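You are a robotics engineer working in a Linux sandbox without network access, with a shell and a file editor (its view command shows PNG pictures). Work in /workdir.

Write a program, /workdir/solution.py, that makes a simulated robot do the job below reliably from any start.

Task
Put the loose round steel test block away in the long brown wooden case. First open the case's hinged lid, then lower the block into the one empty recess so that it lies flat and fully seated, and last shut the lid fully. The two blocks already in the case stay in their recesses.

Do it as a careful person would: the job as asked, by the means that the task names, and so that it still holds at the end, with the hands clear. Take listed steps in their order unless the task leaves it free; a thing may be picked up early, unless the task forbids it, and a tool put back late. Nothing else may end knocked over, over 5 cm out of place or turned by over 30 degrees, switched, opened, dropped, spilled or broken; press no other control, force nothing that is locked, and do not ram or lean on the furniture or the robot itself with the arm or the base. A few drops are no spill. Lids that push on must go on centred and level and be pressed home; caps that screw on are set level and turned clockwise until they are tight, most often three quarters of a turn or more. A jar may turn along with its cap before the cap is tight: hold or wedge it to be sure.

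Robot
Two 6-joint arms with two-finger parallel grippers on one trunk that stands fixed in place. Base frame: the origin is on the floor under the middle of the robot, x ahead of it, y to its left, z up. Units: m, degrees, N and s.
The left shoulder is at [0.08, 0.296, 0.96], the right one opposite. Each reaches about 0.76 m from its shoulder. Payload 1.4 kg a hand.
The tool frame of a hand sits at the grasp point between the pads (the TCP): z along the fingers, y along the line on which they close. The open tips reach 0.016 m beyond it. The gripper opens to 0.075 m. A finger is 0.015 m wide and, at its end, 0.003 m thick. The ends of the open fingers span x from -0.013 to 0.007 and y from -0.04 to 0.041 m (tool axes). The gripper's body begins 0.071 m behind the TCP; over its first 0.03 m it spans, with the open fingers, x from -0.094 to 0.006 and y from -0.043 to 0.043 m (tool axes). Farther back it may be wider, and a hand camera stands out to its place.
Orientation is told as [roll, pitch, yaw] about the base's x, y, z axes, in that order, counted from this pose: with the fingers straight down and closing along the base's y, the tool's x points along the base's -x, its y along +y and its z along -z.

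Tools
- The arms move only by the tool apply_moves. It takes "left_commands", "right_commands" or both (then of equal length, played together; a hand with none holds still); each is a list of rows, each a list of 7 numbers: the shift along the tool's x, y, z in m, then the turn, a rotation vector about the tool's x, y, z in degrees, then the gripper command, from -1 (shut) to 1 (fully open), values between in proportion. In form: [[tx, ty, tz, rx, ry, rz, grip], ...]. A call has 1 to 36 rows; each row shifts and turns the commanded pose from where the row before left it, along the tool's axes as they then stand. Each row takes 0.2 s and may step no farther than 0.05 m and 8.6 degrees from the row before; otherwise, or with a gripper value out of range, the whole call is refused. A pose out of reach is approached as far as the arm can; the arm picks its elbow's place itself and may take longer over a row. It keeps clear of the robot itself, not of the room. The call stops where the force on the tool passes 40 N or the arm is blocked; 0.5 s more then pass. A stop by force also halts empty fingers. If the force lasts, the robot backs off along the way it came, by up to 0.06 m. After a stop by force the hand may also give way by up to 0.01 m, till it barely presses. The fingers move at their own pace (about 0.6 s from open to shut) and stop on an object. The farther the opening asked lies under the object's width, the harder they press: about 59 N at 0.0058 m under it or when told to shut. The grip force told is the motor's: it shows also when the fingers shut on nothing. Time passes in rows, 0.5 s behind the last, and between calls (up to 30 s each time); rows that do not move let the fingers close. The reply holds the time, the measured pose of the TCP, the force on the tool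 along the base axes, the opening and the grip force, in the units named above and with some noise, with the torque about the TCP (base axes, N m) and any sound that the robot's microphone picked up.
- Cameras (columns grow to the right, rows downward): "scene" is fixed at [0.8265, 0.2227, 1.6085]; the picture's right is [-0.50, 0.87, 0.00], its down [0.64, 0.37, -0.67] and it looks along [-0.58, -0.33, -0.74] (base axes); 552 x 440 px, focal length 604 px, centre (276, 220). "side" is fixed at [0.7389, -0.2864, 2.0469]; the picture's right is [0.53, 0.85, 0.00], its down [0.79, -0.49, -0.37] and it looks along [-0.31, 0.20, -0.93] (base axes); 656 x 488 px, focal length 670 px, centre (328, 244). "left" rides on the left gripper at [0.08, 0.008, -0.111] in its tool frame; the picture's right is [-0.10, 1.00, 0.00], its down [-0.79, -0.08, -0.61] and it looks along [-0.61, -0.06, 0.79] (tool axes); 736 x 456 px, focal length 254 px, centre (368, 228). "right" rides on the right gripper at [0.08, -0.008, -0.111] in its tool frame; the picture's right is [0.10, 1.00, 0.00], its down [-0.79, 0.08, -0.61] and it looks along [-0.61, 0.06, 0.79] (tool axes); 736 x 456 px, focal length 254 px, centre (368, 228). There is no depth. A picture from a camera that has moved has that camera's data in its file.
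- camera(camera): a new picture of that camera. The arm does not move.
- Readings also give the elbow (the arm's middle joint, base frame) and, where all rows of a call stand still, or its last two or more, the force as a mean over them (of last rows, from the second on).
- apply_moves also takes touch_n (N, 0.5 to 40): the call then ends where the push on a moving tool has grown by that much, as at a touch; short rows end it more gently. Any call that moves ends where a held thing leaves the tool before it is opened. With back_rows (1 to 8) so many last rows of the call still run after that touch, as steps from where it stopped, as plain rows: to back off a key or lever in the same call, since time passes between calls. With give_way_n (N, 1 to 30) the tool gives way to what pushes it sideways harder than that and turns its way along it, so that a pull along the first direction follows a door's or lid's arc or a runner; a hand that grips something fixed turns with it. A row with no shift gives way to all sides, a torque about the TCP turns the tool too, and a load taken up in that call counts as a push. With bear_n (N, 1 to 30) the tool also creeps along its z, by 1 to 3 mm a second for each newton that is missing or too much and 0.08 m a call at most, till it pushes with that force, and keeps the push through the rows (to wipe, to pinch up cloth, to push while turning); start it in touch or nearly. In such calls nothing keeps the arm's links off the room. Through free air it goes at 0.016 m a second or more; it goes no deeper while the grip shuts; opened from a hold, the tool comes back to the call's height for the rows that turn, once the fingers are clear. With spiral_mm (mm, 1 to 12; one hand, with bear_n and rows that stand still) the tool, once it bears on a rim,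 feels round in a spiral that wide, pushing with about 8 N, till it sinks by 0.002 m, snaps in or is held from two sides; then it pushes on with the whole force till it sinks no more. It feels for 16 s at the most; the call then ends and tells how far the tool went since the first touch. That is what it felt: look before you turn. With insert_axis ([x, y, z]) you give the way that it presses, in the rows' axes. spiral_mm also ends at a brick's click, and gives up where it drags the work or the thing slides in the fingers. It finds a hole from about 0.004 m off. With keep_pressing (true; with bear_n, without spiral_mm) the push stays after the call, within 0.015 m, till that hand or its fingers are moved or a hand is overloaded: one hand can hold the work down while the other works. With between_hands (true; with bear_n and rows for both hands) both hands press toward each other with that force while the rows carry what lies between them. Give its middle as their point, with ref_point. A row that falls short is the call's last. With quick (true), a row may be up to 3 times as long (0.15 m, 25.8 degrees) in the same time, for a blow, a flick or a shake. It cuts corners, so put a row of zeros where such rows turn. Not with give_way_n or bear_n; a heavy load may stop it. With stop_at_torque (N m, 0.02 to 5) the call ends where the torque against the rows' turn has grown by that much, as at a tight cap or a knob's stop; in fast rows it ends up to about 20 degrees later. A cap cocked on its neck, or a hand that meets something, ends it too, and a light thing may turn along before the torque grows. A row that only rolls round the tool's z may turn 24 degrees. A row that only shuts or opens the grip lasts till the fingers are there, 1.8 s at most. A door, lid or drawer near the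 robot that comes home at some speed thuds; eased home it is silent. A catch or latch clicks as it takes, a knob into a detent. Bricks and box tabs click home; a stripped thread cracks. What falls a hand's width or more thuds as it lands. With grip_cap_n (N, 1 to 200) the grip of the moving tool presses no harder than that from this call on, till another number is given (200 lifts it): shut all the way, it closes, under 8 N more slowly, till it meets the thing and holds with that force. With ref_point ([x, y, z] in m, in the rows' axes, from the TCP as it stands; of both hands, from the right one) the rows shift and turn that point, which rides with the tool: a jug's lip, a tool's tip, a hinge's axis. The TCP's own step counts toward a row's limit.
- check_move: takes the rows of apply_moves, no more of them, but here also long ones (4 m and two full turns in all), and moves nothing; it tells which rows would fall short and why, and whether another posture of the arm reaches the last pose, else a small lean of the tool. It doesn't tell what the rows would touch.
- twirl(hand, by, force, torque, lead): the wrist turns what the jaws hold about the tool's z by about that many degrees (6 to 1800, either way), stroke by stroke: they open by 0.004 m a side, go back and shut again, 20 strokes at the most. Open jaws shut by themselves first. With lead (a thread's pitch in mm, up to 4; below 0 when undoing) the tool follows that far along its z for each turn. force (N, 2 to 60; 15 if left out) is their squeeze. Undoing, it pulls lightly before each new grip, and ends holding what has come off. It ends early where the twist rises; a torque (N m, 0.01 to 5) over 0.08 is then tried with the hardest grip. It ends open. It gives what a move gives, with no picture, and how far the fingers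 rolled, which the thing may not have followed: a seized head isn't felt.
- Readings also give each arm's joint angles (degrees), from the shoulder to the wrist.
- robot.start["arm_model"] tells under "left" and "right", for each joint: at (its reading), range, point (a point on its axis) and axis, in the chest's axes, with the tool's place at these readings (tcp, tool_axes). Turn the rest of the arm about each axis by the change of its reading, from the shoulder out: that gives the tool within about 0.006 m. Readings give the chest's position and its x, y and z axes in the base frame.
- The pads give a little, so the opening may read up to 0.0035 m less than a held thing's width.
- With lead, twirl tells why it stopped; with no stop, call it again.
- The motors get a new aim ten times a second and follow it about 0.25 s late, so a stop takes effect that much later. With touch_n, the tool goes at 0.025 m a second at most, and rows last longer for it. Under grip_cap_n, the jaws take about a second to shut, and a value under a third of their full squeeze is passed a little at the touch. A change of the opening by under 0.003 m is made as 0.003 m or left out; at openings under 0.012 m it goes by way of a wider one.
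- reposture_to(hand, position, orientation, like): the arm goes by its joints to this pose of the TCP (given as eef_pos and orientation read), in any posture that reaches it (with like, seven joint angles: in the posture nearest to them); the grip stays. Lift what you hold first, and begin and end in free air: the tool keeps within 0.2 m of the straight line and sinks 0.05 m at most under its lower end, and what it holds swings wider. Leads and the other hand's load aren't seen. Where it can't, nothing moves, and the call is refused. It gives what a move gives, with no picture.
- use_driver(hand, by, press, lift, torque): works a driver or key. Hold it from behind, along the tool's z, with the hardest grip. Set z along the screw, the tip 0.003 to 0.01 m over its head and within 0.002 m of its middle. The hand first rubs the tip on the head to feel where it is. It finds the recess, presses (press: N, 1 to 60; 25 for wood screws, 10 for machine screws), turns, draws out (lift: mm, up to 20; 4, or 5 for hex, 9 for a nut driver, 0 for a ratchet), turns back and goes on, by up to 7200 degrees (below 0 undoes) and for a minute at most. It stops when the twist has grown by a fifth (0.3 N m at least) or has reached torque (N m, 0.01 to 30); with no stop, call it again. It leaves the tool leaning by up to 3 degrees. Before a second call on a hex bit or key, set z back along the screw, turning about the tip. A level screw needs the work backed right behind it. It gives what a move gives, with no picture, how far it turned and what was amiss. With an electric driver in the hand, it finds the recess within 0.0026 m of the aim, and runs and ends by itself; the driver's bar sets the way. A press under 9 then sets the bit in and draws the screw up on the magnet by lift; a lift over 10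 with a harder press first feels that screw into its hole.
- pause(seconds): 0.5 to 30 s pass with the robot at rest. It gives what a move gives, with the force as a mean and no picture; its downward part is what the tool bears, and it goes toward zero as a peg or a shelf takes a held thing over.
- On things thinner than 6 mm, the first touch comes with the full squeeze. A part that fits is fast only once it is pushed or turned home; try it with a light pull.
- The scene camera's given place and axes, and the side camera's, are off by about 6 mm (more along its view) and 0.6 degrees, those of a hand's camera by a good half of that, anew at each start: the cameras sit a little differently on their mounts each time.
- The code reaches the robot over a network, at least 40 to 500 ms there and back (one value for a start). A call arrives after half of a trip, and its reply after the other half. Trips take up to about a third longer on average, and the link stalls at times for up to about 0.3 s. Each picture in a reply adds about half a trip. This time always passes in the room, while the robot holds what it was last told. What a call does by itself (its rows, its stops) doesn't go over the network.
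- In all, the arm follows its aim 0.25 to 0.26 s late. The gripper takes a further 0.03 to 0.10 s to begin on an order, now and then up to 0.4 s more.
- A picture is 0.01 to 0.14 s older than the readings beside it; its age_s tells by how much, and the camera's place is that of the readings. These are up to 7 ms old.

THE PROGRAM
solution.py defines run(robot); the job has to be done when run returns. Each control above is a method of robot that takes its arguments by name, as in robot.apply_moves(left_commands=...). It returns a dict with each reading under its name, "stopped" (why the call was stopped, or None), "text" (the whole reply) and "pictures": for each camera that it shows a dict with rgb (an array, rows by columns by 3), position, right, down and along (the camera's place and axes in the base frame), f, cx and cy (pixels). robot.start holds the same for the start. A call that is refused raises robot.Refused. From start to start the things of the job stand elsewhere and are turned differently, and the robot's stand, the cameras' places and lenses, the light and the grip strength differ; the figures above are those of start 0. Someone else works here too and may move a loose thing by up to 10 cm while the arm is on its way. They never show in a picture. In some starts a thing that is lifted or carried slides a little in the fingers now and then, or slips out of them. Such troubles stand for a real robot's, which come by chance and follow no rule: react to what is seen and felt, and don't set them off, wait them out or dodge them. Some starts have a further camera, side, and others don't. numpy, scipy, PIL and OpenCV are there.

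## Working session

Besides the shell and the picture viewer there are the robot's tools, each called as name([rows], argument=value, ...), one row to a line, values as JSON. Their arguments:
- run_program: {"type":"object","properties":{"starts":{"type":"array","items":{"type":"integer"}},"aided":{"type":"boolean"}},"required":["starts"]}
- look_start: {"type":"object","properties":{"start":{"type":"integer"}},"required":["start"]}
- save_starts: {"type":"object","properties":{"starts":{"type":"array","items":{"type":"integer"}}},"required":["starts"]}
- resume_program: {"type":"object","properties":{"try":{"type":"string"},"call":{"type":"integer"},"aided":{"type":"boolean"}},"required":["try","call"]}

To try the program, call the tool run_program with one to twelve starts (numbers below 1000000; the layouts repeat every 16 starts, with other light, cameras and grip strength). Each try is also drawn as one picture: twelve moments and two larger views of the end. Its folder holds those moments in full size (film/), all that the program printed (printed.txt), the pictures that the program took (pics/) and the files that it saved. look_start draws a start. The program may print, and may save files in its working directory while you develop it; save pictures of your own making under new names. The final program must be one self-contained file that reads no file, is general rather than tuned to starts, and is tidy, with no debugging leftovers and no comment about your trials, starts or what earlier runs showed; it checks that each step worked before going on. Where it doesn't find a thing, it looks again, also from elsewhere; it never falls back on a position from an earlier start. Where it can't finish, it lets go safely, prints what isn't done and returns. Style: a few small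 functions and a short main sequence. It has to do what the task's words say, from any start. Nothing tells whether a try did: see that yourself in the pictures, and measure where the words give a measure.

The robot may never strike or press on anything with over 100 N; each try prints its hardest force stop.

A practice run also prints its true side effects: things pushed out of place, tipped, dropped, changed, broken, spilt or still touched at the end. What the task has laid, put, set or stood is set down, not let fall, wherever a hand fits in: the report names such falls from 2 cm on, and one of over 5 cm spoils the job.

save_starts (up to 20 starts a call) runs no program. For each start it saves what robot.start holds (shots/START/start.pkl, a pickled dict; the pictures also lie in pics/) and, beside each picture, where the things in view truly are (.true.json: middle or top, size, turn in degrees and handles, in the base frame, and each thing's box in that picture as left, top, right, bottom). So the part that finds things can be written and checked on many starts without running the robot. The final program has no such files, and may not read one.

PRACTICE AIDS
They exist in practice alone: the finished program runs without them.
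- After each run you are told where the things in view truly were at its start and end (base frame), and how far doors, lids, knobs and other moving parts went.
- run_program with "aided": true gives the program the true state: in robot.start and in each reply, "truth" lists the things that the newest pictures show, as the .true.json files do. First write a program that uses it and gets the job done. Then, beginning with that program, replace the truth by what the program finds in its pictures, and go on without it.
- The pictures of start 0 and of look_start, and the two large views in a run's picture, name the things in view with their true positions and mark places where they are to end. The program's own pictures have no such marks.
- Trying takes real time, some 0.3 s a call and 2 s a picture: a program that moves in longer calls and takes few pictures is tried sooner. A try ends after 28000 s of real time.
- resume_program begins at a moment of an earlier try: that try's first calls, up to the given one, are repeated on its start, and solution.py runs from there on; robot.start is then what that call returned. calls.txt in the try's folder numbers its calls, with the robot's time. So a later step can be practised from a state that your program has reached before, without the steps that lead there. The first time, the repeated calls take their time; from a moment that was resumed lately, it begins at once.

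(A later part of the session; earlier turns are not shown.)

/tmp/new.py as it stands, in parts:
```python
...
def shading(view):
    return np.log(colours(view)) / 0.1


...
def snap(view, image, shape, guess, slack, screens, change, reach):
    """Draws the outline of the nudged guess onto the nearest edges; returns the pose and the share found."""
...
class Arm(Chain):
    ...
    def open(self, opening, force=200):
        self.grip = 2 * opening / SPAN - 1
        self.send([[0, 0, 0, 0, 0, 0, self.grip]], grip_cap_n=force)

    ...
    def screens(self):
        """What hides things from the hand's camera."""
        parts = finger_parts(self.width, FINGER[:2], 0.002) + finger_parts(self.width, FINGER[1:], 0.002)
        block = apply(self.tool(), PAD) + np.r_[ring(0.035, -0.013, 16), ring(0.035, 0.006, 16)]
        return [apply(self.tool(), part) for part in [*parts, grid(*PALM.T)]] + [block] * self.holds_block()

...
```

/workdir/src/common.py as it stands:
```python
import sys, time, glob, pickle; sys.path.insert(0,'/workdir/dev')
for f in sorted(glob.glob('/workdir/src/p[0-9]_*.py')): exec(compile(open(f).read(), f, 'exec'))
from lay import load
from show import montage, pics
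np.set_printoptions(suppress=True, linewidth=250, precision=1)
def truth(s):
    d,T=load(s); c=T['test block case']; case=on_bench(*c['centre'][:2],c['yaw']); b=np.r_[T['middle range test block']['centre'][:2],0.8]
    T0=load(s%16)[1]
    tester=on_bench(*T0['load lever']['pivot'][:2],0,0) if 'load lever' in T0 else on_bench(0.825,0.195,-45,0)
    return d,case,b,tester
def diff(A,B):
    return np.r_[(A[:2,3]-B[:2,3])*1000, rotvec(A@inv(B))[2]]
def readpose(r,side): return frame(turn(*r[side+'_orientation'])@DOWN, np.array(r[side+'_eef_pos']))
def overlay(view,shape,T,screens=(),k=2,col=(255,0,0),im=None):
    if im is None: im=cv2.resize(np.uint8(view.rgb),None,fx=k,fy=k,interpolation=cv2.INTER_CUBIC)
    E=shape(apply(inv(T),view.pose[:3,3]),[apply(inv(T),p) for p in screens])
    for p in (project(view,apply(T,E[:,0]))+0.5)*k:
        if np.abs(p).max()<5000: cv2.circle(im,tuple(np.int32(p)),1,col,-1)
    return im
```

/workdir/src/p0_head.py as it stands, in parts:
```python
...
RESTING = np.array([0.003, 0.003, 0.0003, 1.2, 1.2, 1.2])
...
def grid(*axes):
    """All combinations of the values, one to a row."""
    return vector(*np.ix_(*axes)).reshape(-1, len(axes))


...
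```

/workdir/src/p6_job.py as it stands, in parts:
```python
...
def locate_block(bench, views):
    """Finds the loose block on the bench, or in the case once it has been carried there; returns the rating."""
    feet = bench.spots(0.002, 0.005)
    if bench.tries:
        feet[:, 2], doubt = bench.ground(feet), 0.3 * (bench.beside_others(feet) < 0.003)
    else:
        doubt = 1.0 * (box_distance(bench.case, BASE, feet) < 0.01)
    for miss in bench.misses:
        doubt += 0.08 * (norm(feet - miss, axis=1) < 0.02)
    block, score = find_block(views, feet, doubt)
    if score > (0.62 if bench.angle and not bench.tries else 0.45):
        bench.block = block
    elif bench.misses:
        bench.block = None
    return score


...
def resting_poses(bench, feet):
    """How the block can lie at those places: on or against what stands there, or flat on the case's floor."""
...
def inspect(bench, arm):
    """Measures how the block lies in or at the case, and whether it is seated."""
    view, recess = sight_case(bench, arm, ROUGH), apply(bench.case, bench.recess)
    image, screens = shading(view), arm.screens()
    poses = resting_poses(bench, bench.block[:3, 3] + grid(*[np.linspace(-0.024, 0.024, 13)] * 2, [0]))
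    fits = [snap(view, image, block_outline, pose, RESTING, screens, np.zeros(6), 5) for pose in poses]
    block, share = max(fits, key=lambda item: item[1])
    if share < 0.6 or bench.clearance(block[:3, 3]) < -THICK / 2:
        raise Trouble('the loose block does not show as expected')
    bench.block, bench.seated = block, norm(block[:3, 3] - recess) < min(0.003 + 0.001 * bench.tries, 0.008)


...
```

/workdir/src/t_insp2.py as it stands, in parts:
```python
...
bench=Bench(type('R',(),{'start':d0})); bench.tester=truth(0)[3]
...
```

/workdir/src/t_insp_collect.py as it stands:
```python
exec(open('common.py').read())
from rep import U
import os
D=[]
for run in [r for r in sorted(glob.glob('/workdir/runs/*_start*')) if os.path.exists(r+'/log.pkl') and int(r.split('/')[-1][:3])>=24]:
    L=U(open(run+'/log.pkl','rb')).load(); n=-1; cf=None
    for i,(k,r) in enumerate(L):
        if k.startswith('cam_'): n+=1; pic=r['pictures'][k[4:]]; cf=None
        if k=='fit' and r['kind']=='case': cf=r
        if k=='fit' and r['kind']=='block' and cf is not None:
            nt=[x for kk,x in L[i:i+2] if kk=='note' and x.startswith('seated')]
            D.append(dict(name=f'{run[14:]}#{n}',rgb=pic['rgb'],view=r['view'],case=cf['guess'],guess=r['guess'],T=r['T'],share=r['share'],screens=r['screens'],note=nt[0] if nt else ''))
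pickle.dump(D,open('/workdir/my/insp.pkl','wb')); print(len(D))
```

View /workdir/my/rep.png

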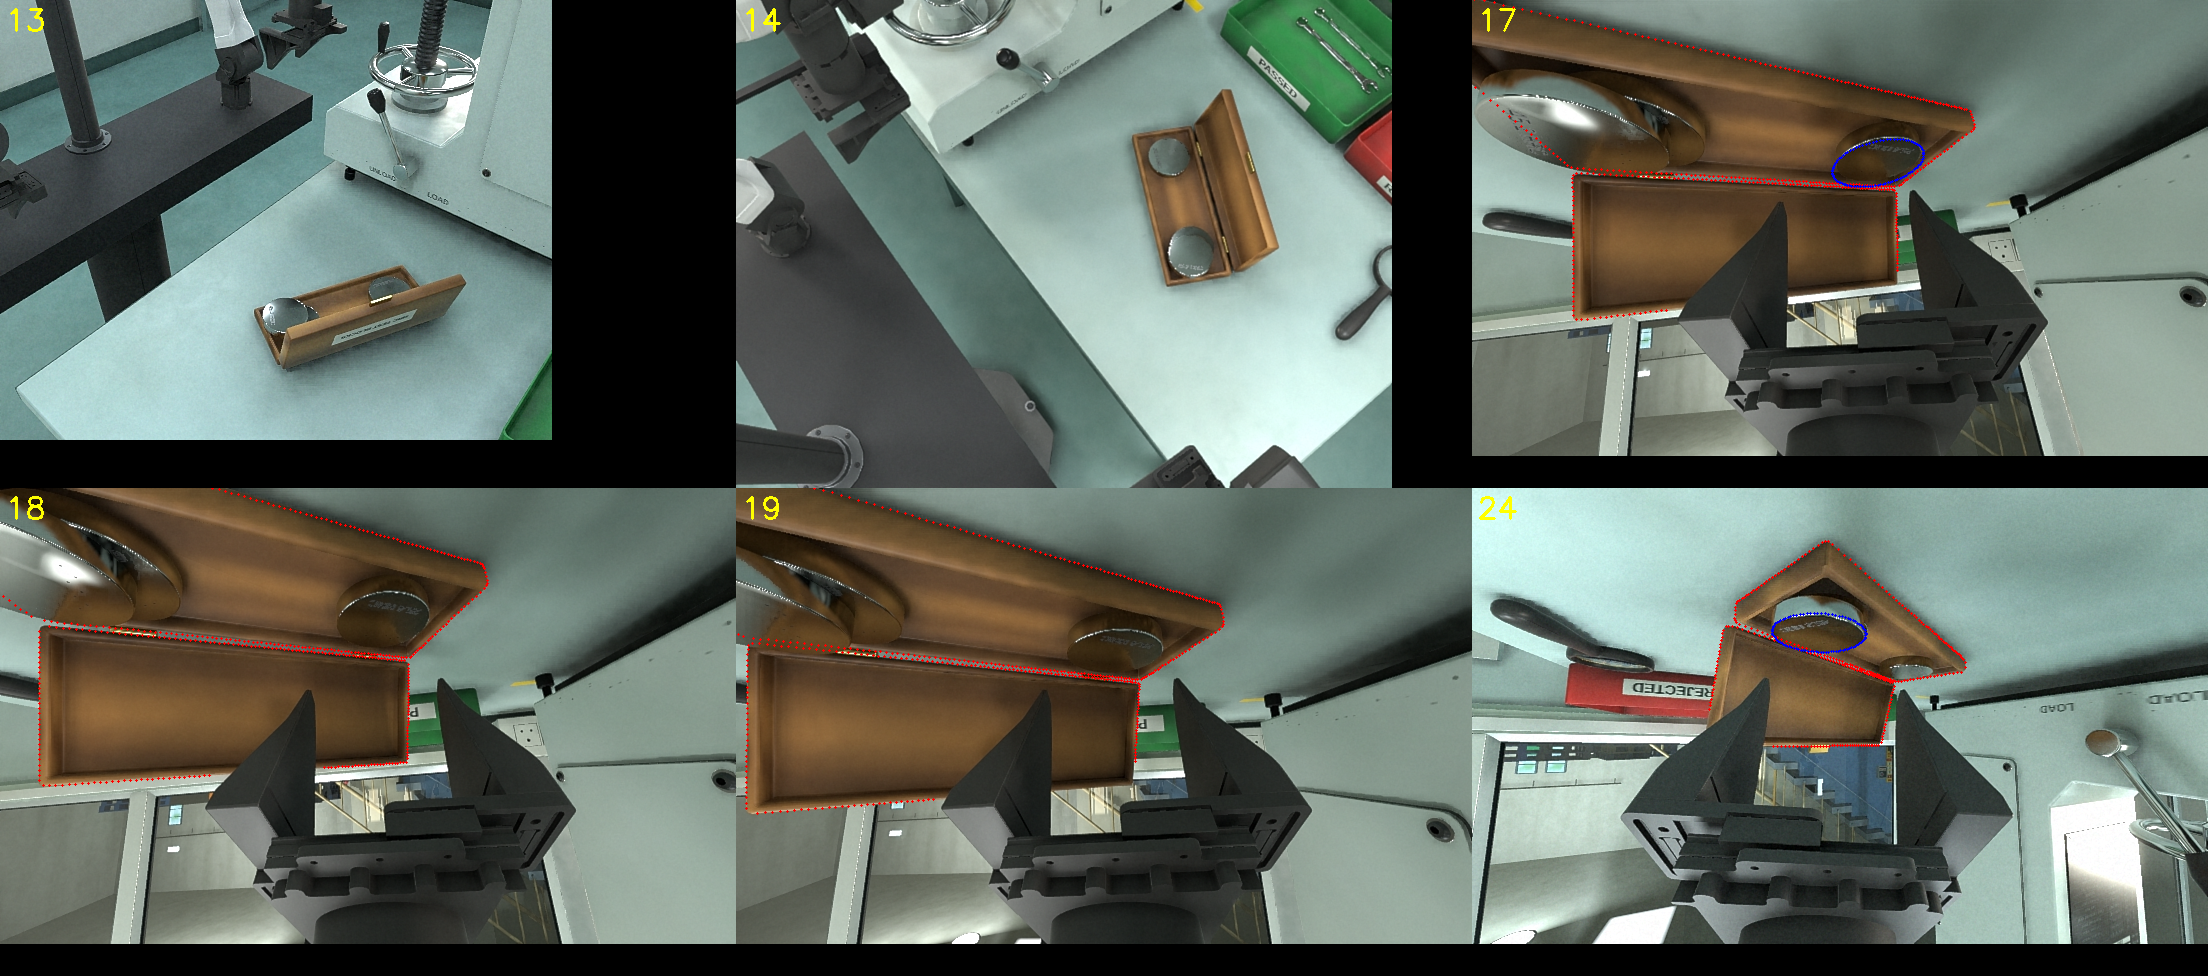

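```bash
cd /workdir/src; python3 - <<'EOF'
def sub(f, a, b):
    s = open(f).read(); assert s.count(a) == 1, (f, a, s.count(a)); open(f, 'w').write(s.replace(a, b))
sub('p6_job.py','''    image, screens = shading(view), arm.screens()
    poses = resting_poses(bench, bench.block[:3, 3] + grid(*[np.linspace(-0.024, 0.024, 13)] * 2, [0]))
    fits = [snap(view, image, block_outline, pose, RESTING, screens, np.zeros(6), 5) for pose in poses]
    block, share = max(fits, key=lambda item: item[1])
''','''    image, screens, block = shading(view), arm.screens(), bench.block
    for _ in range(2):
        poses = resting_poses(bench, block[:3, 3] + grid(*[np.linspace(-0.024, 0.024, 13)] * 2, [0]))
        fits = [snap(view, image, block_outline, pose, RESTING, screens, np.zeros(6), 5) for pose in poses]
        block, share = max(fits, key=lambda item: item[1])
''')
EOF
python3 t_insp_collect.py; echo; sed -i 's/^D=pickle.load(open(.\/workdir\/my\/insp.pkl.,.rb.)); /&D=[d for d in D if "False" in d["note"] or not d["note"]]; /' t_insp2.py; python3 t_insp2.py | sed 's/_start/_/; s/  */ /g; s/old.*new//'
```

```text
109

t each 6.086186799136075
025_330#19  [-0.9 -4.9 -0. ] 0.95 tilt 0 
025_330#21  [-1.5 -5.3 0.1] 0.93 tilt 1 
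026_413#16 REJECT
026_413#22 REJECT
026_413#83  [2.1 4. 0.1] 0.79 tilt 1 
026_413#86  [ 2.8 5.6 -0.1] 0.89 tilt 1 
029_471#15  [ 3.9 -1.8 -0. ] 0.96 tilt 0 
031_522#18  [-2. -4.5 0. ] 0.88 tilt 0 
031_522#20  [-2.2 -4.6 0.1] 0.82 tilt 1 
034_641#15  [ 1.5 -36.9 7.8] 0.90 tilt 15 
034_643#15  [37.9 2.1 10.1] 0.88 tilt 19 
034_644#16  [ -2.8 -55.8 4.6] 0.91 tilt 22 
034_644#22  [ 43.8 -63.1 3.9] 0.89 tilt 19 
034_646#18  [-32.6 -59.8 4.2] 0.85 tilt 21 
034_646#22  [-32.7 -59.5 4.1] 0.89 tilt 21 
034_646#27  [10.9 15.7 4.8] 0.82 tilt 9 
034_646#30  [12.2 15.9 4.8] 0.78 tilt 9 
034_646#36  [12.2 16.2 4.8] 0.78 tilt 9 
034_646#106 REJECT
034_648#72  [ 71.9 -12.6 11.5] 0.83 tilt 1 
034_648#85 REJECT
034_652#19  [-14.4 -25.5 5.7] 0.92 tilt 12 
035_641#19  [ 3.1 -4.7 0. ] 0.84 tilt 1 
035_641#22  [ 4.5 -5.6 0.2] 0.89 tilt 1 
035_643#19  [33.6 -5.8 9. ] 0.85 tilt 16 
035_644#17  [ -4.9 -56.7 6.1] 0.75 tilt 24 
035_644#22  [-5.8 -9.3 0.2] 0.99 tilt 1 
035_646#15  [-33.3 -37.8 10.7] 0.78 tilt 5 
035_646#21  [ 3.2 5. -0.2] 0.90 tilt 1 
035_646#24  [ 4. 5.1 -0.2] 0.92 tilt 1 
035_648#21  [70.5 -5.8 12.2] 0.84 tilt 1 
035_652#15  [-13. -18.4 5.1] 0.92 tilt 10 
036_656#16  [ 38.2 -64.9 3.2] 0.94 tilt 19 
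036_658#19  [ 81.9 -55.1 5. ] 0.98 tilt 23 
036_661#15  [ 15.3 -45.1 8.9] 0.89 tilt 0 
036_665#15  [-28.5 -2.2 7.8] 0.89 tilt 15 
036_666#27  [ 9. -58.8 4.2] 0.97 tilt 21 
036_667#17 REJECT
036_667#24  [91.3 -7.1 11.9] 0.90 tilt 0 
036_669#19  [14.8 -8.2 6.5] 0.70 tilt 12 
036_670#15  [21.7 5.2 7.3] 0.83 tilt 12 
036_670#20  [28.2 -0.2 7.9] 0.78 tilt 15 
036_670#25  [37.1 -9.8 8.5] 0.87 tilt 16 
036_671#15  [ 2.9 -58.7 5.2] 0.93 tilt 21 
```

```bash
cd /workdir/src; python3 - <<'EOF'
def sub(f, a, b):
    s = open(f).read(); assert s.count(a) == 1, (f, a, s.count(a)); open(f, 'w').write(s.replace(a, b))
sub('p6_job.py','''    if score > (0.62 if bench.angle and not bench.tries else 0.45):
''','''    if score > (0.62 if bench.angle and not bench.tries else 0.45) and len(bench.misses) < 6:
''')
EOF
cat p[0-9]_*.py > ../solution.py; python3 unused.py ../solution.py; cp p[0-9]_*.py bak/; sed -n '1,52p;108,215p' p6_job.py; sed -n '245,330p' p6_job.py
```

```text
unused global run
120 0 1063


# ---------------------------------------------------------------- the job

class Bench:
    """The robot's arms and what is known of the things in front of them."""

    def __init__(self, robot):
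        self.robot, self.arms = robot, [Arm(robot, side) for side in ('right', 'left')]
        self.tester = self.case = self.angle = self.block = None
        self.rear = np.zeros(3)  # toward the hinge; the longer, the surer
        self.recess, self.seen_inside = RECESSES[0], False
        self.seated, self.tries = False, 0  # trips to the recess so far
        self.misses = []  # places where the block seemed to be but could not be taken

    def boxes(self, arm, angle=None):
        """What the arm has to keep off; with the lid's angle, the case too."""
        boxes = [(self.tester, box) for box in TESTER] + [(np.eye(4), box) for box in TRUNK]
        boxes += [(frame(at=other.home[:3, 3]), PARKED) for other in self.arms if other is not arm]
        return boxes if angle is None else boxes + [(self.case, BASE), (self.case @ lid_frame(angle), LID)]

    def done(self):
        return self.seated and not self.angle

    def try_other_side(self):
        """Takes the shut case to be the other way round, unless its inside has been seen."""
        if not self.seen_inside:
            self.rear = -SURE * self.case[:3, 1]

    def block_at_case(self):
        return box_distance(self.case, BASE, self.block[:3, 3]) < RADIUS

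    def beside_others(self, points):
        """How far the points lie beside the two blocks that stay, seen from above."""
        others = apply(self.case, RECESSES[(RECESSES != self.recess).any(1)])
        return norm((points[..., None, :] - others)[..., :2], axis=-1).min(-1) - RADIUS

    def clearance(self, points):
        """How far the points lie beside or over the case's walls and the blocks that stay."""
        height = points[..., 2] - BENCH
        walls = np.maximum(np.abs(box_distance(self.case, WALLS, points)) - WALL, height - RIM)
        return np.minimum(walls, np.maximum(self.beside_others(points), height - FLOOR - THICK))

    def ground(self, points):
        """The height of what lies under the points: a block that stays, the bench, a wall or the case's floor."""
        out = box_distance(self.case, WALLS, points)
        parts = [self.beside_others(points) < 0, out > WALL, out > -WALL]
        return BENCH + np.select(parts, [FLOOR + THICK, 0, RIM], FLOOR)

    def spots(self, step, margin):
        """Places on the free part of the bench, at least `margin` from its edges and the tester."""
        xs, ys = np.arange(margin - 0.19, 0.25, step), np.arange(margin - 0.65, -margin, step)
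    """Finds the case, its hinge's side and its lid's angle; returns the rating and the views, aligned on the case."""
    case, angle, score, views = find_case(views)
    if score < 0.4:
        return 0.0, views
    bench.rear = case[:3, 1] * (SURE if angle else case[:3, 1] @ bench.rear + right_way_round(views, case))
    bench.case = case if case[:3, 1] @ bench.rear > 0 else case @ ABOUT
    if bench.angle is None or abs(bench.angle - angle) > 16:
        bench.angle = angle
    if angle == OPEN and not bench.seen_inside:
        bench.recess, bench.seen_inside = find_recess(views, bench.case), True
    return min(score + 0.15, 0.6 + norm(bench.rear)), views


def locate_block(bench, views):
    """Finds the loose block on the bench, or in the case once it has been carried there; returns the rating."""
    feet = bench.spots(0.002, 0.005)
    if bench.tries:
        feet[:, 2], doubt = bench.ground(feet), 0.3 * (bench.beside_others(feet) < 0.003)
    else:
        doubt = 1.0 * (box_distance(bench.case, BASE, feet) < 0.01)
    for miss in bench.misses:
        doubt += 0.08 * (norm(feet - miss, axis=1) < 0.02)
    block, score = find_block(views, feet, doubt)
    if score > (0.62 if bench.angle and not bench.tries else 0.45) and len(bench.misses) < 6:
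        bench.block = block
    elif bench.misses:
        bench.block = None
    return score


def locate(bench, views):
    """Finds the case and, unless it is seated, the block; returns the poorer of their ratings."""
    score, views = locate_case(bench, views)
    return min(score, locate_block(bench, views)) if score and not bench.seated else score


def survey(bench):
    """Looks over the bench with the fixed cameras, and with the hands' cameras where a doubt is left."""
    names = [name for name in bench.robot.start['pictures'] if name not in ('left', 'right')]
    views = [view_of(bench.robot.camera(camera=name)['pictures'][name]) for name in names]
    if bench.tester is None:
        bench.tester = find_tester(views, [arm.look() for arm in bench.arms])
    score = locate(bench, views)
    for place in VANTAGES:
        if score < 0.72:
            views.append(look_from(bench, place))
            score = locate(bench, views)
    if score == 0:
        raise Trouble('the case is not to be seen')


def sight_case(bench, arm, slack, lid_near=None):
    """Corrects the arm by the case's outline in its camera; given a rough angle, it also tells where the lid rests."""
    view, fits = arm.look(), []
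    for angle in [bench.angle] if lid_near is None else [rest for rest in RESTS if abs(rest - lid_near) < 60]:
        seen, share = fit(view, woodiness(view), partial(case_outline, angle), bench.case, slack, arm.screens())
        favour = 0.1 if angle == lid_near else 0.06 * (angle in (0, OPEN))  # from behind, near angles look alike
        fits.append((share + favour, angle, seen))
    share, angle, seen = max(fits, key=lambda item: item[0])
    if share < 0.55:
        raise Trouble('the case does not show as expected')
    bench.angle = angle
    arm.correct(bench.case, seen)
    return view._replace(pose=bench.case @ inv(seen) @ view.pose)


def sight_block(bench, arm, slack, least):
    """Corrects the arm by the block's rim in its camera, of which at least that share has to show."""
    view = arm.look()
    seen, share = fit(view, shading(view), block_outline, bench.block, slack, arm.screens())
    if share < least:
        raise Trouble('the block does not show as expected')
    arm.correct(bench.block, seen)


def resting_poses(bench, feet):
    """How the block can lie at those places: on or against what stands there, or flat on the case's floor."""
    under = np.concatenate([ring(radius, 0, 24) for radius in np.linspace(0.002, 0.03, 8)])
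    tilts = turn(*grid(*[np.linspace(-30, 30, 25)] * 2).T)
    heights = (bench.ground(feet[:, None] + under)[:, None] - tilts[:, 2] @ under.T).max(-1)
    lowest = frame(tilts[heights.argmin(1)], vector(*feet.T[:2], heights.min(1)))
    inside = feet[box_distance(bench.case, WALLS, feet) < WALL - RADIUS]
    return np.r_[lowest, frame(at=vector(*inside.T[:2], BENCH + FLOOR))]


def inspect(bench, arm):
    """Measures how the block lies in or at the case, and whether it is seated."""
    view, recess = sight_case(bench, arm, ROUGH), apply(bench.case, bench.recess)
    image, screens, block = shading(view), arm.screens(), bench.block
    for _ in range(2):
        poses = resting_poses(bench, block[:3, 3] + grid(*[np.linspace(-0.024, 0.024, 13)] * 2, [0]))
        fits = [snap(view, image, block_outline, pose, RESTING, screens, np.zeros(6), 5) for pose in poses]
        block, share = max(fits, key=lambda item: item[1])
    if share < 0.6 or bench.clearance(block[:3, 3]) < -THICK / 2:
        raise Trouble('the loose block does not show as expected')
    bench.block, bench.seated = block, norm(block[:3, 3] - recess) < min(0.003 + 0.001 * bench.tries, 0.008)


def examine(bench):
    """Holds a hand over a block that lies in or at the case, and inspects it."""
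    way, = plan_carries(bench, raised(bench.block, 0.02), [apply(bench.case, bench.recess)], OPEN)
    way.arm.open(SPAN)
    travel(bench, way.arm, raised(way.pick, LIFT))
    inspect(bench, way.arm)
    withdraw(bench)


def grip_tab(bench, arm, stations):
        arm.drive(arm.joints_for(bench.case @ arc(stations[2:-2])), 0.012, free_sag)
    finally:
        arm.open(0.045)
        _, behind, above = apply(inv(bench.case) @ arm.tool(), TIP) - HINGE
        sight_case(bench, arm, FINE, np.degrees(np.arctan2(above, -behind)))
    for station in stations[-2:]:
        arm.move(bench.case @ pinch(*station)[0], within=0.01)
    bench.misses.clear()
    if bench.angle and not end:  # the block may be propping the lid up
        bench.seated = False


def pick_up(bench, arm, grasp):
    """Closes in on the block by sight, grips it by its rim and lifts it."""
    arm.open(SPAN)
    travel(bench, arm, raised(grasp, HOVER))
    for height, slack, least in ((0.025, ROUGH, max(0.9 - 0.1 * len(bench.misses), 0.6)), (0, FINE, 0.6)):
        if bench.block_at_case():
            sight_case(bench, arm, slack)
        else:
            sight_block(bench, arm, slack, least)
        arm.move(raised(grasp, height, bench.block[:3, 2]))
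    arm.check_at(grasp, 0.005)
    arm.open(0)
    if not arm.holds_block():
        raise Trouble('the fingers missed the block')
    bench.misses.clear()
    arm.move(raised(grasp, LIFT), within=0.01)


def put_down(bench, way):
    """Carries the held block to its goal and lets go; one that is put into the recess is checked there."""
    arm, to_recess = way.arm, box_distance(bench.case, BASE, way.goal) < 0
    bench.tries += to_recess
    try:
        travel(bench, arm, raised(way.place, LIFT))
        for height, slack in ((0.018, ROUGH), (0.003, FINE), (0.002, FINE)) if to_recess else ():
            sight_case(bench, arm, slack)
            arm.move(raised(way.place, height), within=0.001)
    except Trouble:
        if arm.holds_block():
            travel(bench, arm, raised(way.pick, LIFT))
        raise
    if to_recess:
        arm.open(RELEASE)
    else:
        set_down(arm)
    arm.move(raised(way.place, HOVER), within=0.02)
    bench.block = frame(at=way.goal)
    if to_recess:
        inspect(bench, arm)


def carry_block(bench):
    """Takes the block on its next trip, unless a close look shows it seated."""
    bench.misses.append(bench.block[:3, 3])
    if bench.block_at_case():
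        examine(bench)
        if bench.seated:
            return
    way = plan_carry(bench, bench.angle)
    if way.ease + 0.1 * way.arm.mishaps < -0.1:
        raise Trouble('no arm can take the block')
    pick_up(bench, way.arm, way.pick)
    put_down(bench, way)


def lid_wanted(bench):
    """The lid's angle that the next step calls for."""
    if bench.seated:
        return 0
    if 0 < bench.angle < OPEN:
        return OPEN
    if bench.block is None:  # the lid may be hiding it
        return 0 if bench.angle else OPEN
    ease = plan_carry(bench, OPEN).ease
    in_the_way = ease < 0.15 and not bench.block_at_case() and plan_carry(bench, 0).ease > ease + 0.1
    return 0 if in_the_way else OPEN


def run(robot):
    bench = Bench(robot)
    for _ in range(24):
        try:
            withdraw(bench)
            survey(bench)
```

run_program(starts=[704,705,706,707,708,709,710,711])

```text
start 704: the program ran to its end; ended at 194 s after 86 calls; force stops 0; side effects: none; picture: runs/037_start704/film.png
truly, at the start (base frame, m): block case lid middle [0.433, -0.206, 0.828], turned to -0.0 degrees (shut 0.0, open 105.0); middle range test block middle [0.406, 0.053, 0.806], turned -10.0 degrees; block case top [0.433, -0.206, 0.807], turned -6.0 degrees; load lever middle [0.466, 0.261, 0.942], turned to -0.0 degrees (shut 0.0, open 60.0); handwheel middle [0.425, 0.4, 1.009], turned to -0.0 degrees (shut -1350.0, open 1560.0); anvil middle [0.428, 0.4, 1.129], slid to -0.0 (shut -0.03, open 0.035); test block case middle [0.433, -0.206, 0.808], turned -6.0 degrees
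truly, at the end (base frame, m): block case lid middle [0.433, -0.206, 0.828], turned to -0.0 degrees (shut 0.0, open 105.0); middle range test block middle [0.434, -0.207, 0.813], turned 53.0 degrees; block case top [0.433, -0.206, 0.807], turned -5.0 degrees; handwheel middle [0.425, 0.4, 1.009], turned to -0.0 degrees (shut -1350.0, open 1560.0); load lever middle [0.466, 0.261, 0.942], turned to -0.0 degrees (shut 0.0, open 60.0); anvil middle [0.428, 0.4, 1.129], slid to -0.0 (shut -0.03, open 0.035); test block case middle [0.433, -0.206, 0.808], turned -5.0 degrees
truly, parts that move: block case lid turns from 0 (shut) to 105 (open) degrees: -0 at the start, -0 to 105 on the way, -0 at the end; load lever turns from 0 (shut) to 60 (open) degrees: -0 at the start, -0 to -0 on the way, -0 at the end; handwheel turns from -1350 (shut) to 1560 (open) degrees: -0 at the start, -0 to -0 on the way, -0 at the end; anvil slides from -30 (shut) to 35 (open) mm: -0 at the start, -0 to -0 on the way, -0 at the end

start 705: the program ran to its end; ended at 223 s after 89 calls; force stops 0; side effects: none; picture: runs/037_start705/film.png
truly, at the start (base frame, m): block case lid middle [0.569, -0.037, 0.828], turned to -0.0 degrees (shut 0.0, open 105.0); middle range test block middle [0.352, 0.025, 0.806], turned 111.0 degrees; block case top [0.569, -0.037, 0.807], turned -79.0 degrees; load lever middle [0.466, 0.261, 0.942], turned to -0.0 degrees (shut 0.0, open 60.0); handwheel middle [0.425, 0.4, 1.009], turned to -0.0 degrees (shut -1350.0, open 1560.0); anvil middle [0.428, 0.4, 1.129], slid to -0.0 (shut -0.03, open 0.035); test block case middle [0.569, -0.037, 0.808], turned -79.0 degrees; magnifying glass middle [0.63, -0.27, 0.809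], turned 5.0 degrees
truly, at the end (base frame, m): block case lid middle [0.569, -0.037, 0.828], turned to -0.0 degrees (shut 0.0, open 105.0); middle range test block middle [0.57, -0.037, 0.813], turned 72.0 degrees; block case top [0.569, -0.037, 0.807], turned -79.0 degrees; handwheel middle [0.425, 0.4, 1.009], turned to -0.0 degrees (shut -1350.0, open 1560.0); load lever middle [0.466, 0.261, 0.942], turned to -0.0 degrees (shut 0.0, open 60.0); anvil middle [0.428, 0.4, 1.129], slid to -0.0 (shut -0.03, open 0.035)
truly, parts that move: block case lid turns from 0 (shut) to 105 (open) degrees: -0 at the start, -0 to 105 on the way, -0 at the end; load lever turns from 0 (shut) to 60 (open) degrees: -0 at the start, -0 to -0 on the way, -0 at the end; handwheel turns from -1350 (shut) to 1560 (open) degrees: -0 at the start, -0 to -0 on the way, -0 at the end; anvil slides from -30 (shut) to 35 (open) mm: -0 at the start, -0 to -0 on the way, -0 at the end

start 706: the program ran to its end; ended at 483 s after 189 calls; force stops 0; side effects: none; picture: runs/037_start706/film.png
truly, at the start (base frame, m): block case lid middle [0.488, -0.13, 0.828], turned to -0.0 degrees (shut 0.0, open 105.0); middle range test block middle [0.581, 0.139, 0.806], turned 115.0 degrees; block case top [0.487, -0.131, 0.807], turned 130.0 degrees; test block case middle [0.487, -0.131, 0.808], turned 130.0 degrees; magnifying glass middle [0.531, -0.346, 0.809], turned -40.0 degrees
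truly, at the end (base frame, m): block case lid middle [0.488, -0.131, 0.828], turned to -0.0 degrees (shut 0.0, open 105.0); middle range test block middle [0.488, -0.132, 0.813], turned -31.0 degrees; block case top [0.487, -0.131, 0.807], turned 130.0 degrees; high range test block middle [0.439, -0.073, 0.813], turned 130.0 degrees; test block case middle [0.487, -0.131, 0.808], turned 130.0 degrees; low range test block middle [0.535, -0.189, 0.813], turned 130.0 degrees; magnifying glass middle [0.531, -0.346, 0.809], turned -40.0 degrees
truly, parts that move: block case lid turns from 0 (shut) to 105 (open) degrees: -0 at the start, -0 to 105 on the way, -0 at the end; load lever turns from 0 (shut) to 60 (open) degrees: -0 at the start, -0 to -0 on the way, -0 at the end; handwheel turns from -1350 (shut) to 1560 (open) degrees: -0 at the start, -0 to -0 on the way, -0 at the end; anvil slides from -30 (shut) to 35 (open) mm: -0 at the start, -0 to -0 on the way, -0 at the end
Trying again: stopped in row 6 (right hand): the held thing left the tool; the commanded pose is now the measured one
Trying again: the right hand did not get there

start 707: the program ran to its end; ended at 208 s after 85 calls; force stops 0; side effects: none; picture: runs/037_start707/film.png
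truly, at the start (base frame, m): block case lid middle [0.492, -0.015, 0.828], turned to -0.0 degrees (shut 0.0, open 105.0); middle range test block middle [0.36, -0.046, 0.806], turned 9.0 degrees; block case top [0.492, -0.015, 0.807], turned -103.0 degrees; load lever middle [0.466, 0.161, 0.942], turned to -0.0 degrees (shut 0.0, open 60.0); handwheel middle [0.425, 0.3, 1.009], turned to -0.0 degrees (shut -1350.0, open 1560.0); anvil middle [0.428, 0.3, 1.129], slid to -0.0 (shut -0.03, open 0.035); test block case middle [0.492, -0.015, 0.808], turned -103.0 degrees; hardness tester power switch middle [0.328, 0.243, 1.371], turned to 10.0 degrees (shut -10.0, open 10.0)
truly, at the end (base frame, m): block case lid middle [0.492, -0.015, 0.828], turned to -0.0 degrees (shut 0.0, open 105.0); block case top [0.492, -0.015, 0.807], turned -103.0 degrees; handwheel middle [0.425, 0.3, 1.009], turned to -0.0 degrees (shut -1350.0, open 1560.0); anvil middle [0.428, 0.3, 1.129], slid to -0.0 (shut -0.03, open 0.035); load lever middle [0.466, 0.161, 0.942], turned to -0.0 degrees (shut 0.0, open 60.0); hardness tester power switch middle [0.328, 0.243, 1.371], turned to 10.0 degrees (shut -10.0, open 10.0); test block case middle [0.492, -0.015, 0.808], turned -103.0 degrees
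truly, parts that move: block case lid turns from 0 (shut) to 105 (open) degrees: -0 at the start, -0 to 105 on the way, -0 at the end; load lever turns from 0 (shut) to 60 (open) degrees: -0 at the start, -0 to -0 on the way, -0 at the end; handwheel turns from -1350 (shut) to 1560 (open) degrees: -0 at the start, -0 to -0 on the way, -0 at the end; anvil slides from -30 (shut) to 35 (open) mm: -0 at the start, -0 to -0 on the way, -0 at the end; hardness tester power switch turns from -10 (shut) to 10 (open) degrees: 10 at the start, 10 to 10 on the way, 10 at the end

start 708: the program ran to its end; ended at 316 s after 138 calls; force stops 0; side effects: none; picture: runs/037_start708/film.png
truly, at the start (base frame, m): block case lid middle [0.582, 0.173, 0.828], turned to -0.0 degrees (shut 0.0, open 105.0); middle range test block middle [0.358, 0.079, 0.806], turned 68.0 degrees; block case top [0.582, 0.173, 0.807], turned -70.0 degrees; load lever middle [0.466, 0.311, 0.942], turned to -0.0 degrees (shut 0.0, open 60.0); handwheel middle [0.424, 0.45, 1.009], turned to -0.0 degrees (shut -1350.0, open 1560.0); anvil middle [0.428, 0.45, 1.129], slid to -0.0 (shut -0.03, open 0.035); magnifying glass middle [0.67, -0.169, 0.809], turned 5.0 degrees; test block case middle [0.582, 0.173, 0.808], turned -70.0 degrees; load dial middle [0.45, 0.322, 1.41], turned to 60.0 degrees (shut -60.0, open 60.0)
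truly, at the end (base frame, m): block case lid middle [0.582, 0.174, 0.828], turned to -0.0 degrees (shut 0.0, open 105.0); block case top [0.582, 0.174, 0.807], turned -70.0 degrees; handwheel middle [0.424, 0.45, 1.009], turned to -0.0 degrees (shut -1350.0, open 1560.0); load lever middle [0.466, 0.311, 0.942], turned to -0.0 degrees (shut 0.0, open 60.0); anvil middle [0.428, 0.45, 1.129], slid to -0.0 (shut -0.03, open 0.035)
truly, parts that move: block case lid turns from 0 (shut) to 105 (open) degrees: -0 at the start, -0 to 105 on the way, -0 at the end; load lever turns from 0 (shut) to 60 (open) degrees: -0 at the start, -0 to -0 on the way, -0 at the end; handwheel turns from -1350 (shut) to 1560 (open) degrees: -0 at the start, -0 to -0 on the way, -0 at the end; anvil slides from -30 (shut) to 35 (open) mm: -0 at the start, -0 to -0 on the way, -0 at the end; load dial turns from -60 (shut) to 60 (open) degrees: 60 at the start, 60 to 60 on the way, 60 at the end; spare wall switch turns from 0 (shut) to 10 (open) degrees: -0 at the start, -0 to -0 on the way, -0 at the end
Trying again: stopped in row 5 (left hand): the held thing left the tool; the commanded pose is now the measured one
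Trying again: stopped in row 6 (left hand): the held thing left the tool; the commanded pose is now the measured one

start 709: the program ran to its end; ended at 245 s after 97 calls; force stops 0; side effects: none; picture: runs/037_start709/film.png
truly, at the start (base frame, m): block case lid middle [0.631, 0.015, 0.828], turned to -0.0 degrees (shut 0.0, open 105.0); middle range test block middle [0.441, -0.043, 0.806], turned 119.0 degrees; block case top [0.631, 0.015, 0.807], turned -143.0 degrees; load lever middle [0.516, 0.211, 0.942], turned to -0.0 degrees (shut 0.0, open 60.0); handwheel middle [0.475, 0.35, 1.009], turned to -0.0 degrees (shut -1350.0, open 1560.0); anvil middle [0.478, 0.35, 1.129], slid to -0.0 (shut -0.03, open 0.035); diamond indenter middle [0.478, 0.35, 1.256], slid to -0.0 (shut 0.0, open 0.005); test block case middle [0.631, 0.015, 0.808], turned -143.0 degrees; load dial middle [0.5, 0.222, 1.41], turned to 60.0 degrees (shut -60.0, open 60.0)
truly, at the end (base frame, m): block case lid middle [0.626, 0.019, 0.828], turned to -0.0 degrees (shut 0.0, open 105.0); block case top [0.626, 0.019, 0.807], turned -144.0 degrees; handwheel middle [0.475, 0.35, 1.009], turned to -0.0 degrees (shut -1350.0, open 1560.0); anvil middle [0.478, 0.35, 1.129], slid to -0.0 (shut -0.03, open 0.035); load lever middle [0.516, 0.211, 0.942], turned to -0.0 degrees (shut 0.0, open 60.0); diamond indenter middle [0.478, 0.35, 1.256], slid to -0.0 (shut 0.0, open 0.005)
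truly, parts that move: block case lid turns from 0 (shut) to 105 (open) degrees: -0 at the start, -0 to 105 on the way, -0 at the end; load lever turns from 0 (shut) to 60 (open) degrees: -0 at the start, -0 to -0 on the way, -0 at the end; handwheel turns from -1350 (shut) to 1560 (open) degrees: -0 at the start, -0 to -0 on the way, -0 at the end; anvil slides from -30 (shut) to 35 (open) mm: -0 at the start, -0 to -0 on the way, -0 at the end; diamond indenter slides from 0 (shut) to 5 (open) mm: -0 at the start, -0 to -0 on the way, -0 at the end; load dial turns from -60 (shut) to 60 (open) degrees: 60 at the start, 60 to 60 on the way, 60 at the end
Trying again: stopped in row 4 (left hand): the held thing left the tool; the commanded pose is now the measured one
Trying again: the block does not show as expected
Trying again: stopped in row 34 (left hand): the held thing left the tool; the commanded pose is now the measured one

start 710: the program ran to its end; ended at 245 s after 91 calls; force stops 0; side effects: none; picture: runs/037_start710/film.png
truly, at the start (base frame, m): block case lid middle [0.602, -0.068, 0.828], turned to -0.0 degrees (shut 0.0, open 105.0); middle range test block middle [0.389, 0.005, 0.806], turned -111.0 degrees; block case top [0.602, -0.068, 0.807], turned -31.0 degrees; load lever middle [0.516, 0.211, 0.942], turned to -0.0 degrees (shut 0.0, open 60.0); handwheel middle [0.475, 0.35, 1.009], turned to -0.0 degrees (shut -1350.0, open 1560.0); anvil middle [0.478, 0.35, 1.129], slid to -0.0 (shut -0.03, open 0.035); test block case middle [0.602, -0.068, 0.808], turned -31.0 degrees
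truly, at the end (base frame, m): block case lid middle [0.602, -0.068, 0.828], turned to -0.0 degrees (shut 0.0, open 105.0); middle range test block middle [0.601, -0.069, 0.813], turned -82.0 degrees; block case top [0.602, -0.068, 0.807], turned -31.0 degrees; handwheel middle [0.475, 0.35, 1.009], turned to -0.0 degrees (shut -1350.0, open 1560.0); anvil middle [0.478, 0.35, 1.129], slid to -0.0 (shut -0.03, open 0.035); load lever middle [0.516, 0.211, 0.942], turned to -0.0 degrees (shut 0.0, open 60.0)
truly, parts that move: block case lid turns from 0 (shut) to 105 (open) degrees: -0 at the start, -0 to 105 on the way, -0 at the end; load lever turns from 0 (shut) to 60 (open) degrees: -0 at the start, -0 to -0 on the way, -0 at the end; handwheel turns from -1350 (shut) to 1560 (open) degrees: -0 at the start, -0 to -0 on the way, -0 at the end; anvil slides from -30 (shut) to 35 (open) mm: -0 at the start, -0 to -0 on the way, -0 at the end; diamond indenter slides from 0 (shut) to 5 (open) mm: -0 at the start, -0 to -0 on the way, -0 at the end

start 711: the program ran to its end; ended at 200 s after 84 calls; force stops 0; side effects: none; picture: runs/037_start711/film.png
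truly, at the start (base frame, m): block case lid middle [0.422, -0.196, 0.828], turned to -0.0 degrees (shut 0.0, open 105.0); middle range test block middle [0.409, -0.025, 0.806], turned -176.0 degrees; block case top [0.422, -0.196, 0.807], turned -4.0 degrees; handwheel middle [0.425, 0.35, 1.009], turned to -0.0 degrees (shut -1350.0, open 1560.0); anvil middle [0.428, 0.35, 1.129], slid to -0.0 (shut -0.03, open 0.035); test block case middle [0.422, -0.196, 0.808], turned -4.0 degrees; load lever middle [0.466, 0.211, 0.942], turned to -0.0 degrees (shut 0.0, open 60.0); water beaker middle [0.491, 0.716, 0.831], turned -138.0 degrees; bottle cap middle [0.497, 0.77, 0.888], turned -98.0 degrees; chrome electrolyte bottle middle [0.497, 0.77, 0.847], turned -98.0 degrees
truly, at the end (base frame, m): block case lid middle [0.422, -0.196, 0.828], turned to -0.0 degrees (shut 0.0, open 105.0); middle range test block middle [0.421, -0.194, 0.813], turned -9.0 degrees; block case top [0.422, -0.196, 0.807], turned -4.0 degrees; handwheel middle [0.425, 0.35, 1.009], turned to -0.0 degrees (shut -1350.0, open 1560.0); load lever middle [0.466, 0.211, 0.942], turned to -0.0 degrees (shut 0.0, open 60.0); test block case middle [0.422, -0.196, 0.808], turned -4.0 degrees
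truly, parts that move: block case lid turns from 0 (shut) to 105 (open) degrees: -0 at the start, -0 to 105 on the way, -0 at the end; handwheel turns from -1350 (shut) to 1560 (open) degrees: -0 at the start, -0 to -0 on the way, -0 at the end; anvil slides from -30 (shut) to 35 (open) mm: -0 at the start, -0 to -0 on the way, -0 at the end; load lever turns from 0 (shut) to 60 (open) degrees: -0 at the start, -0 to -0 on the way, -0 at the end
```

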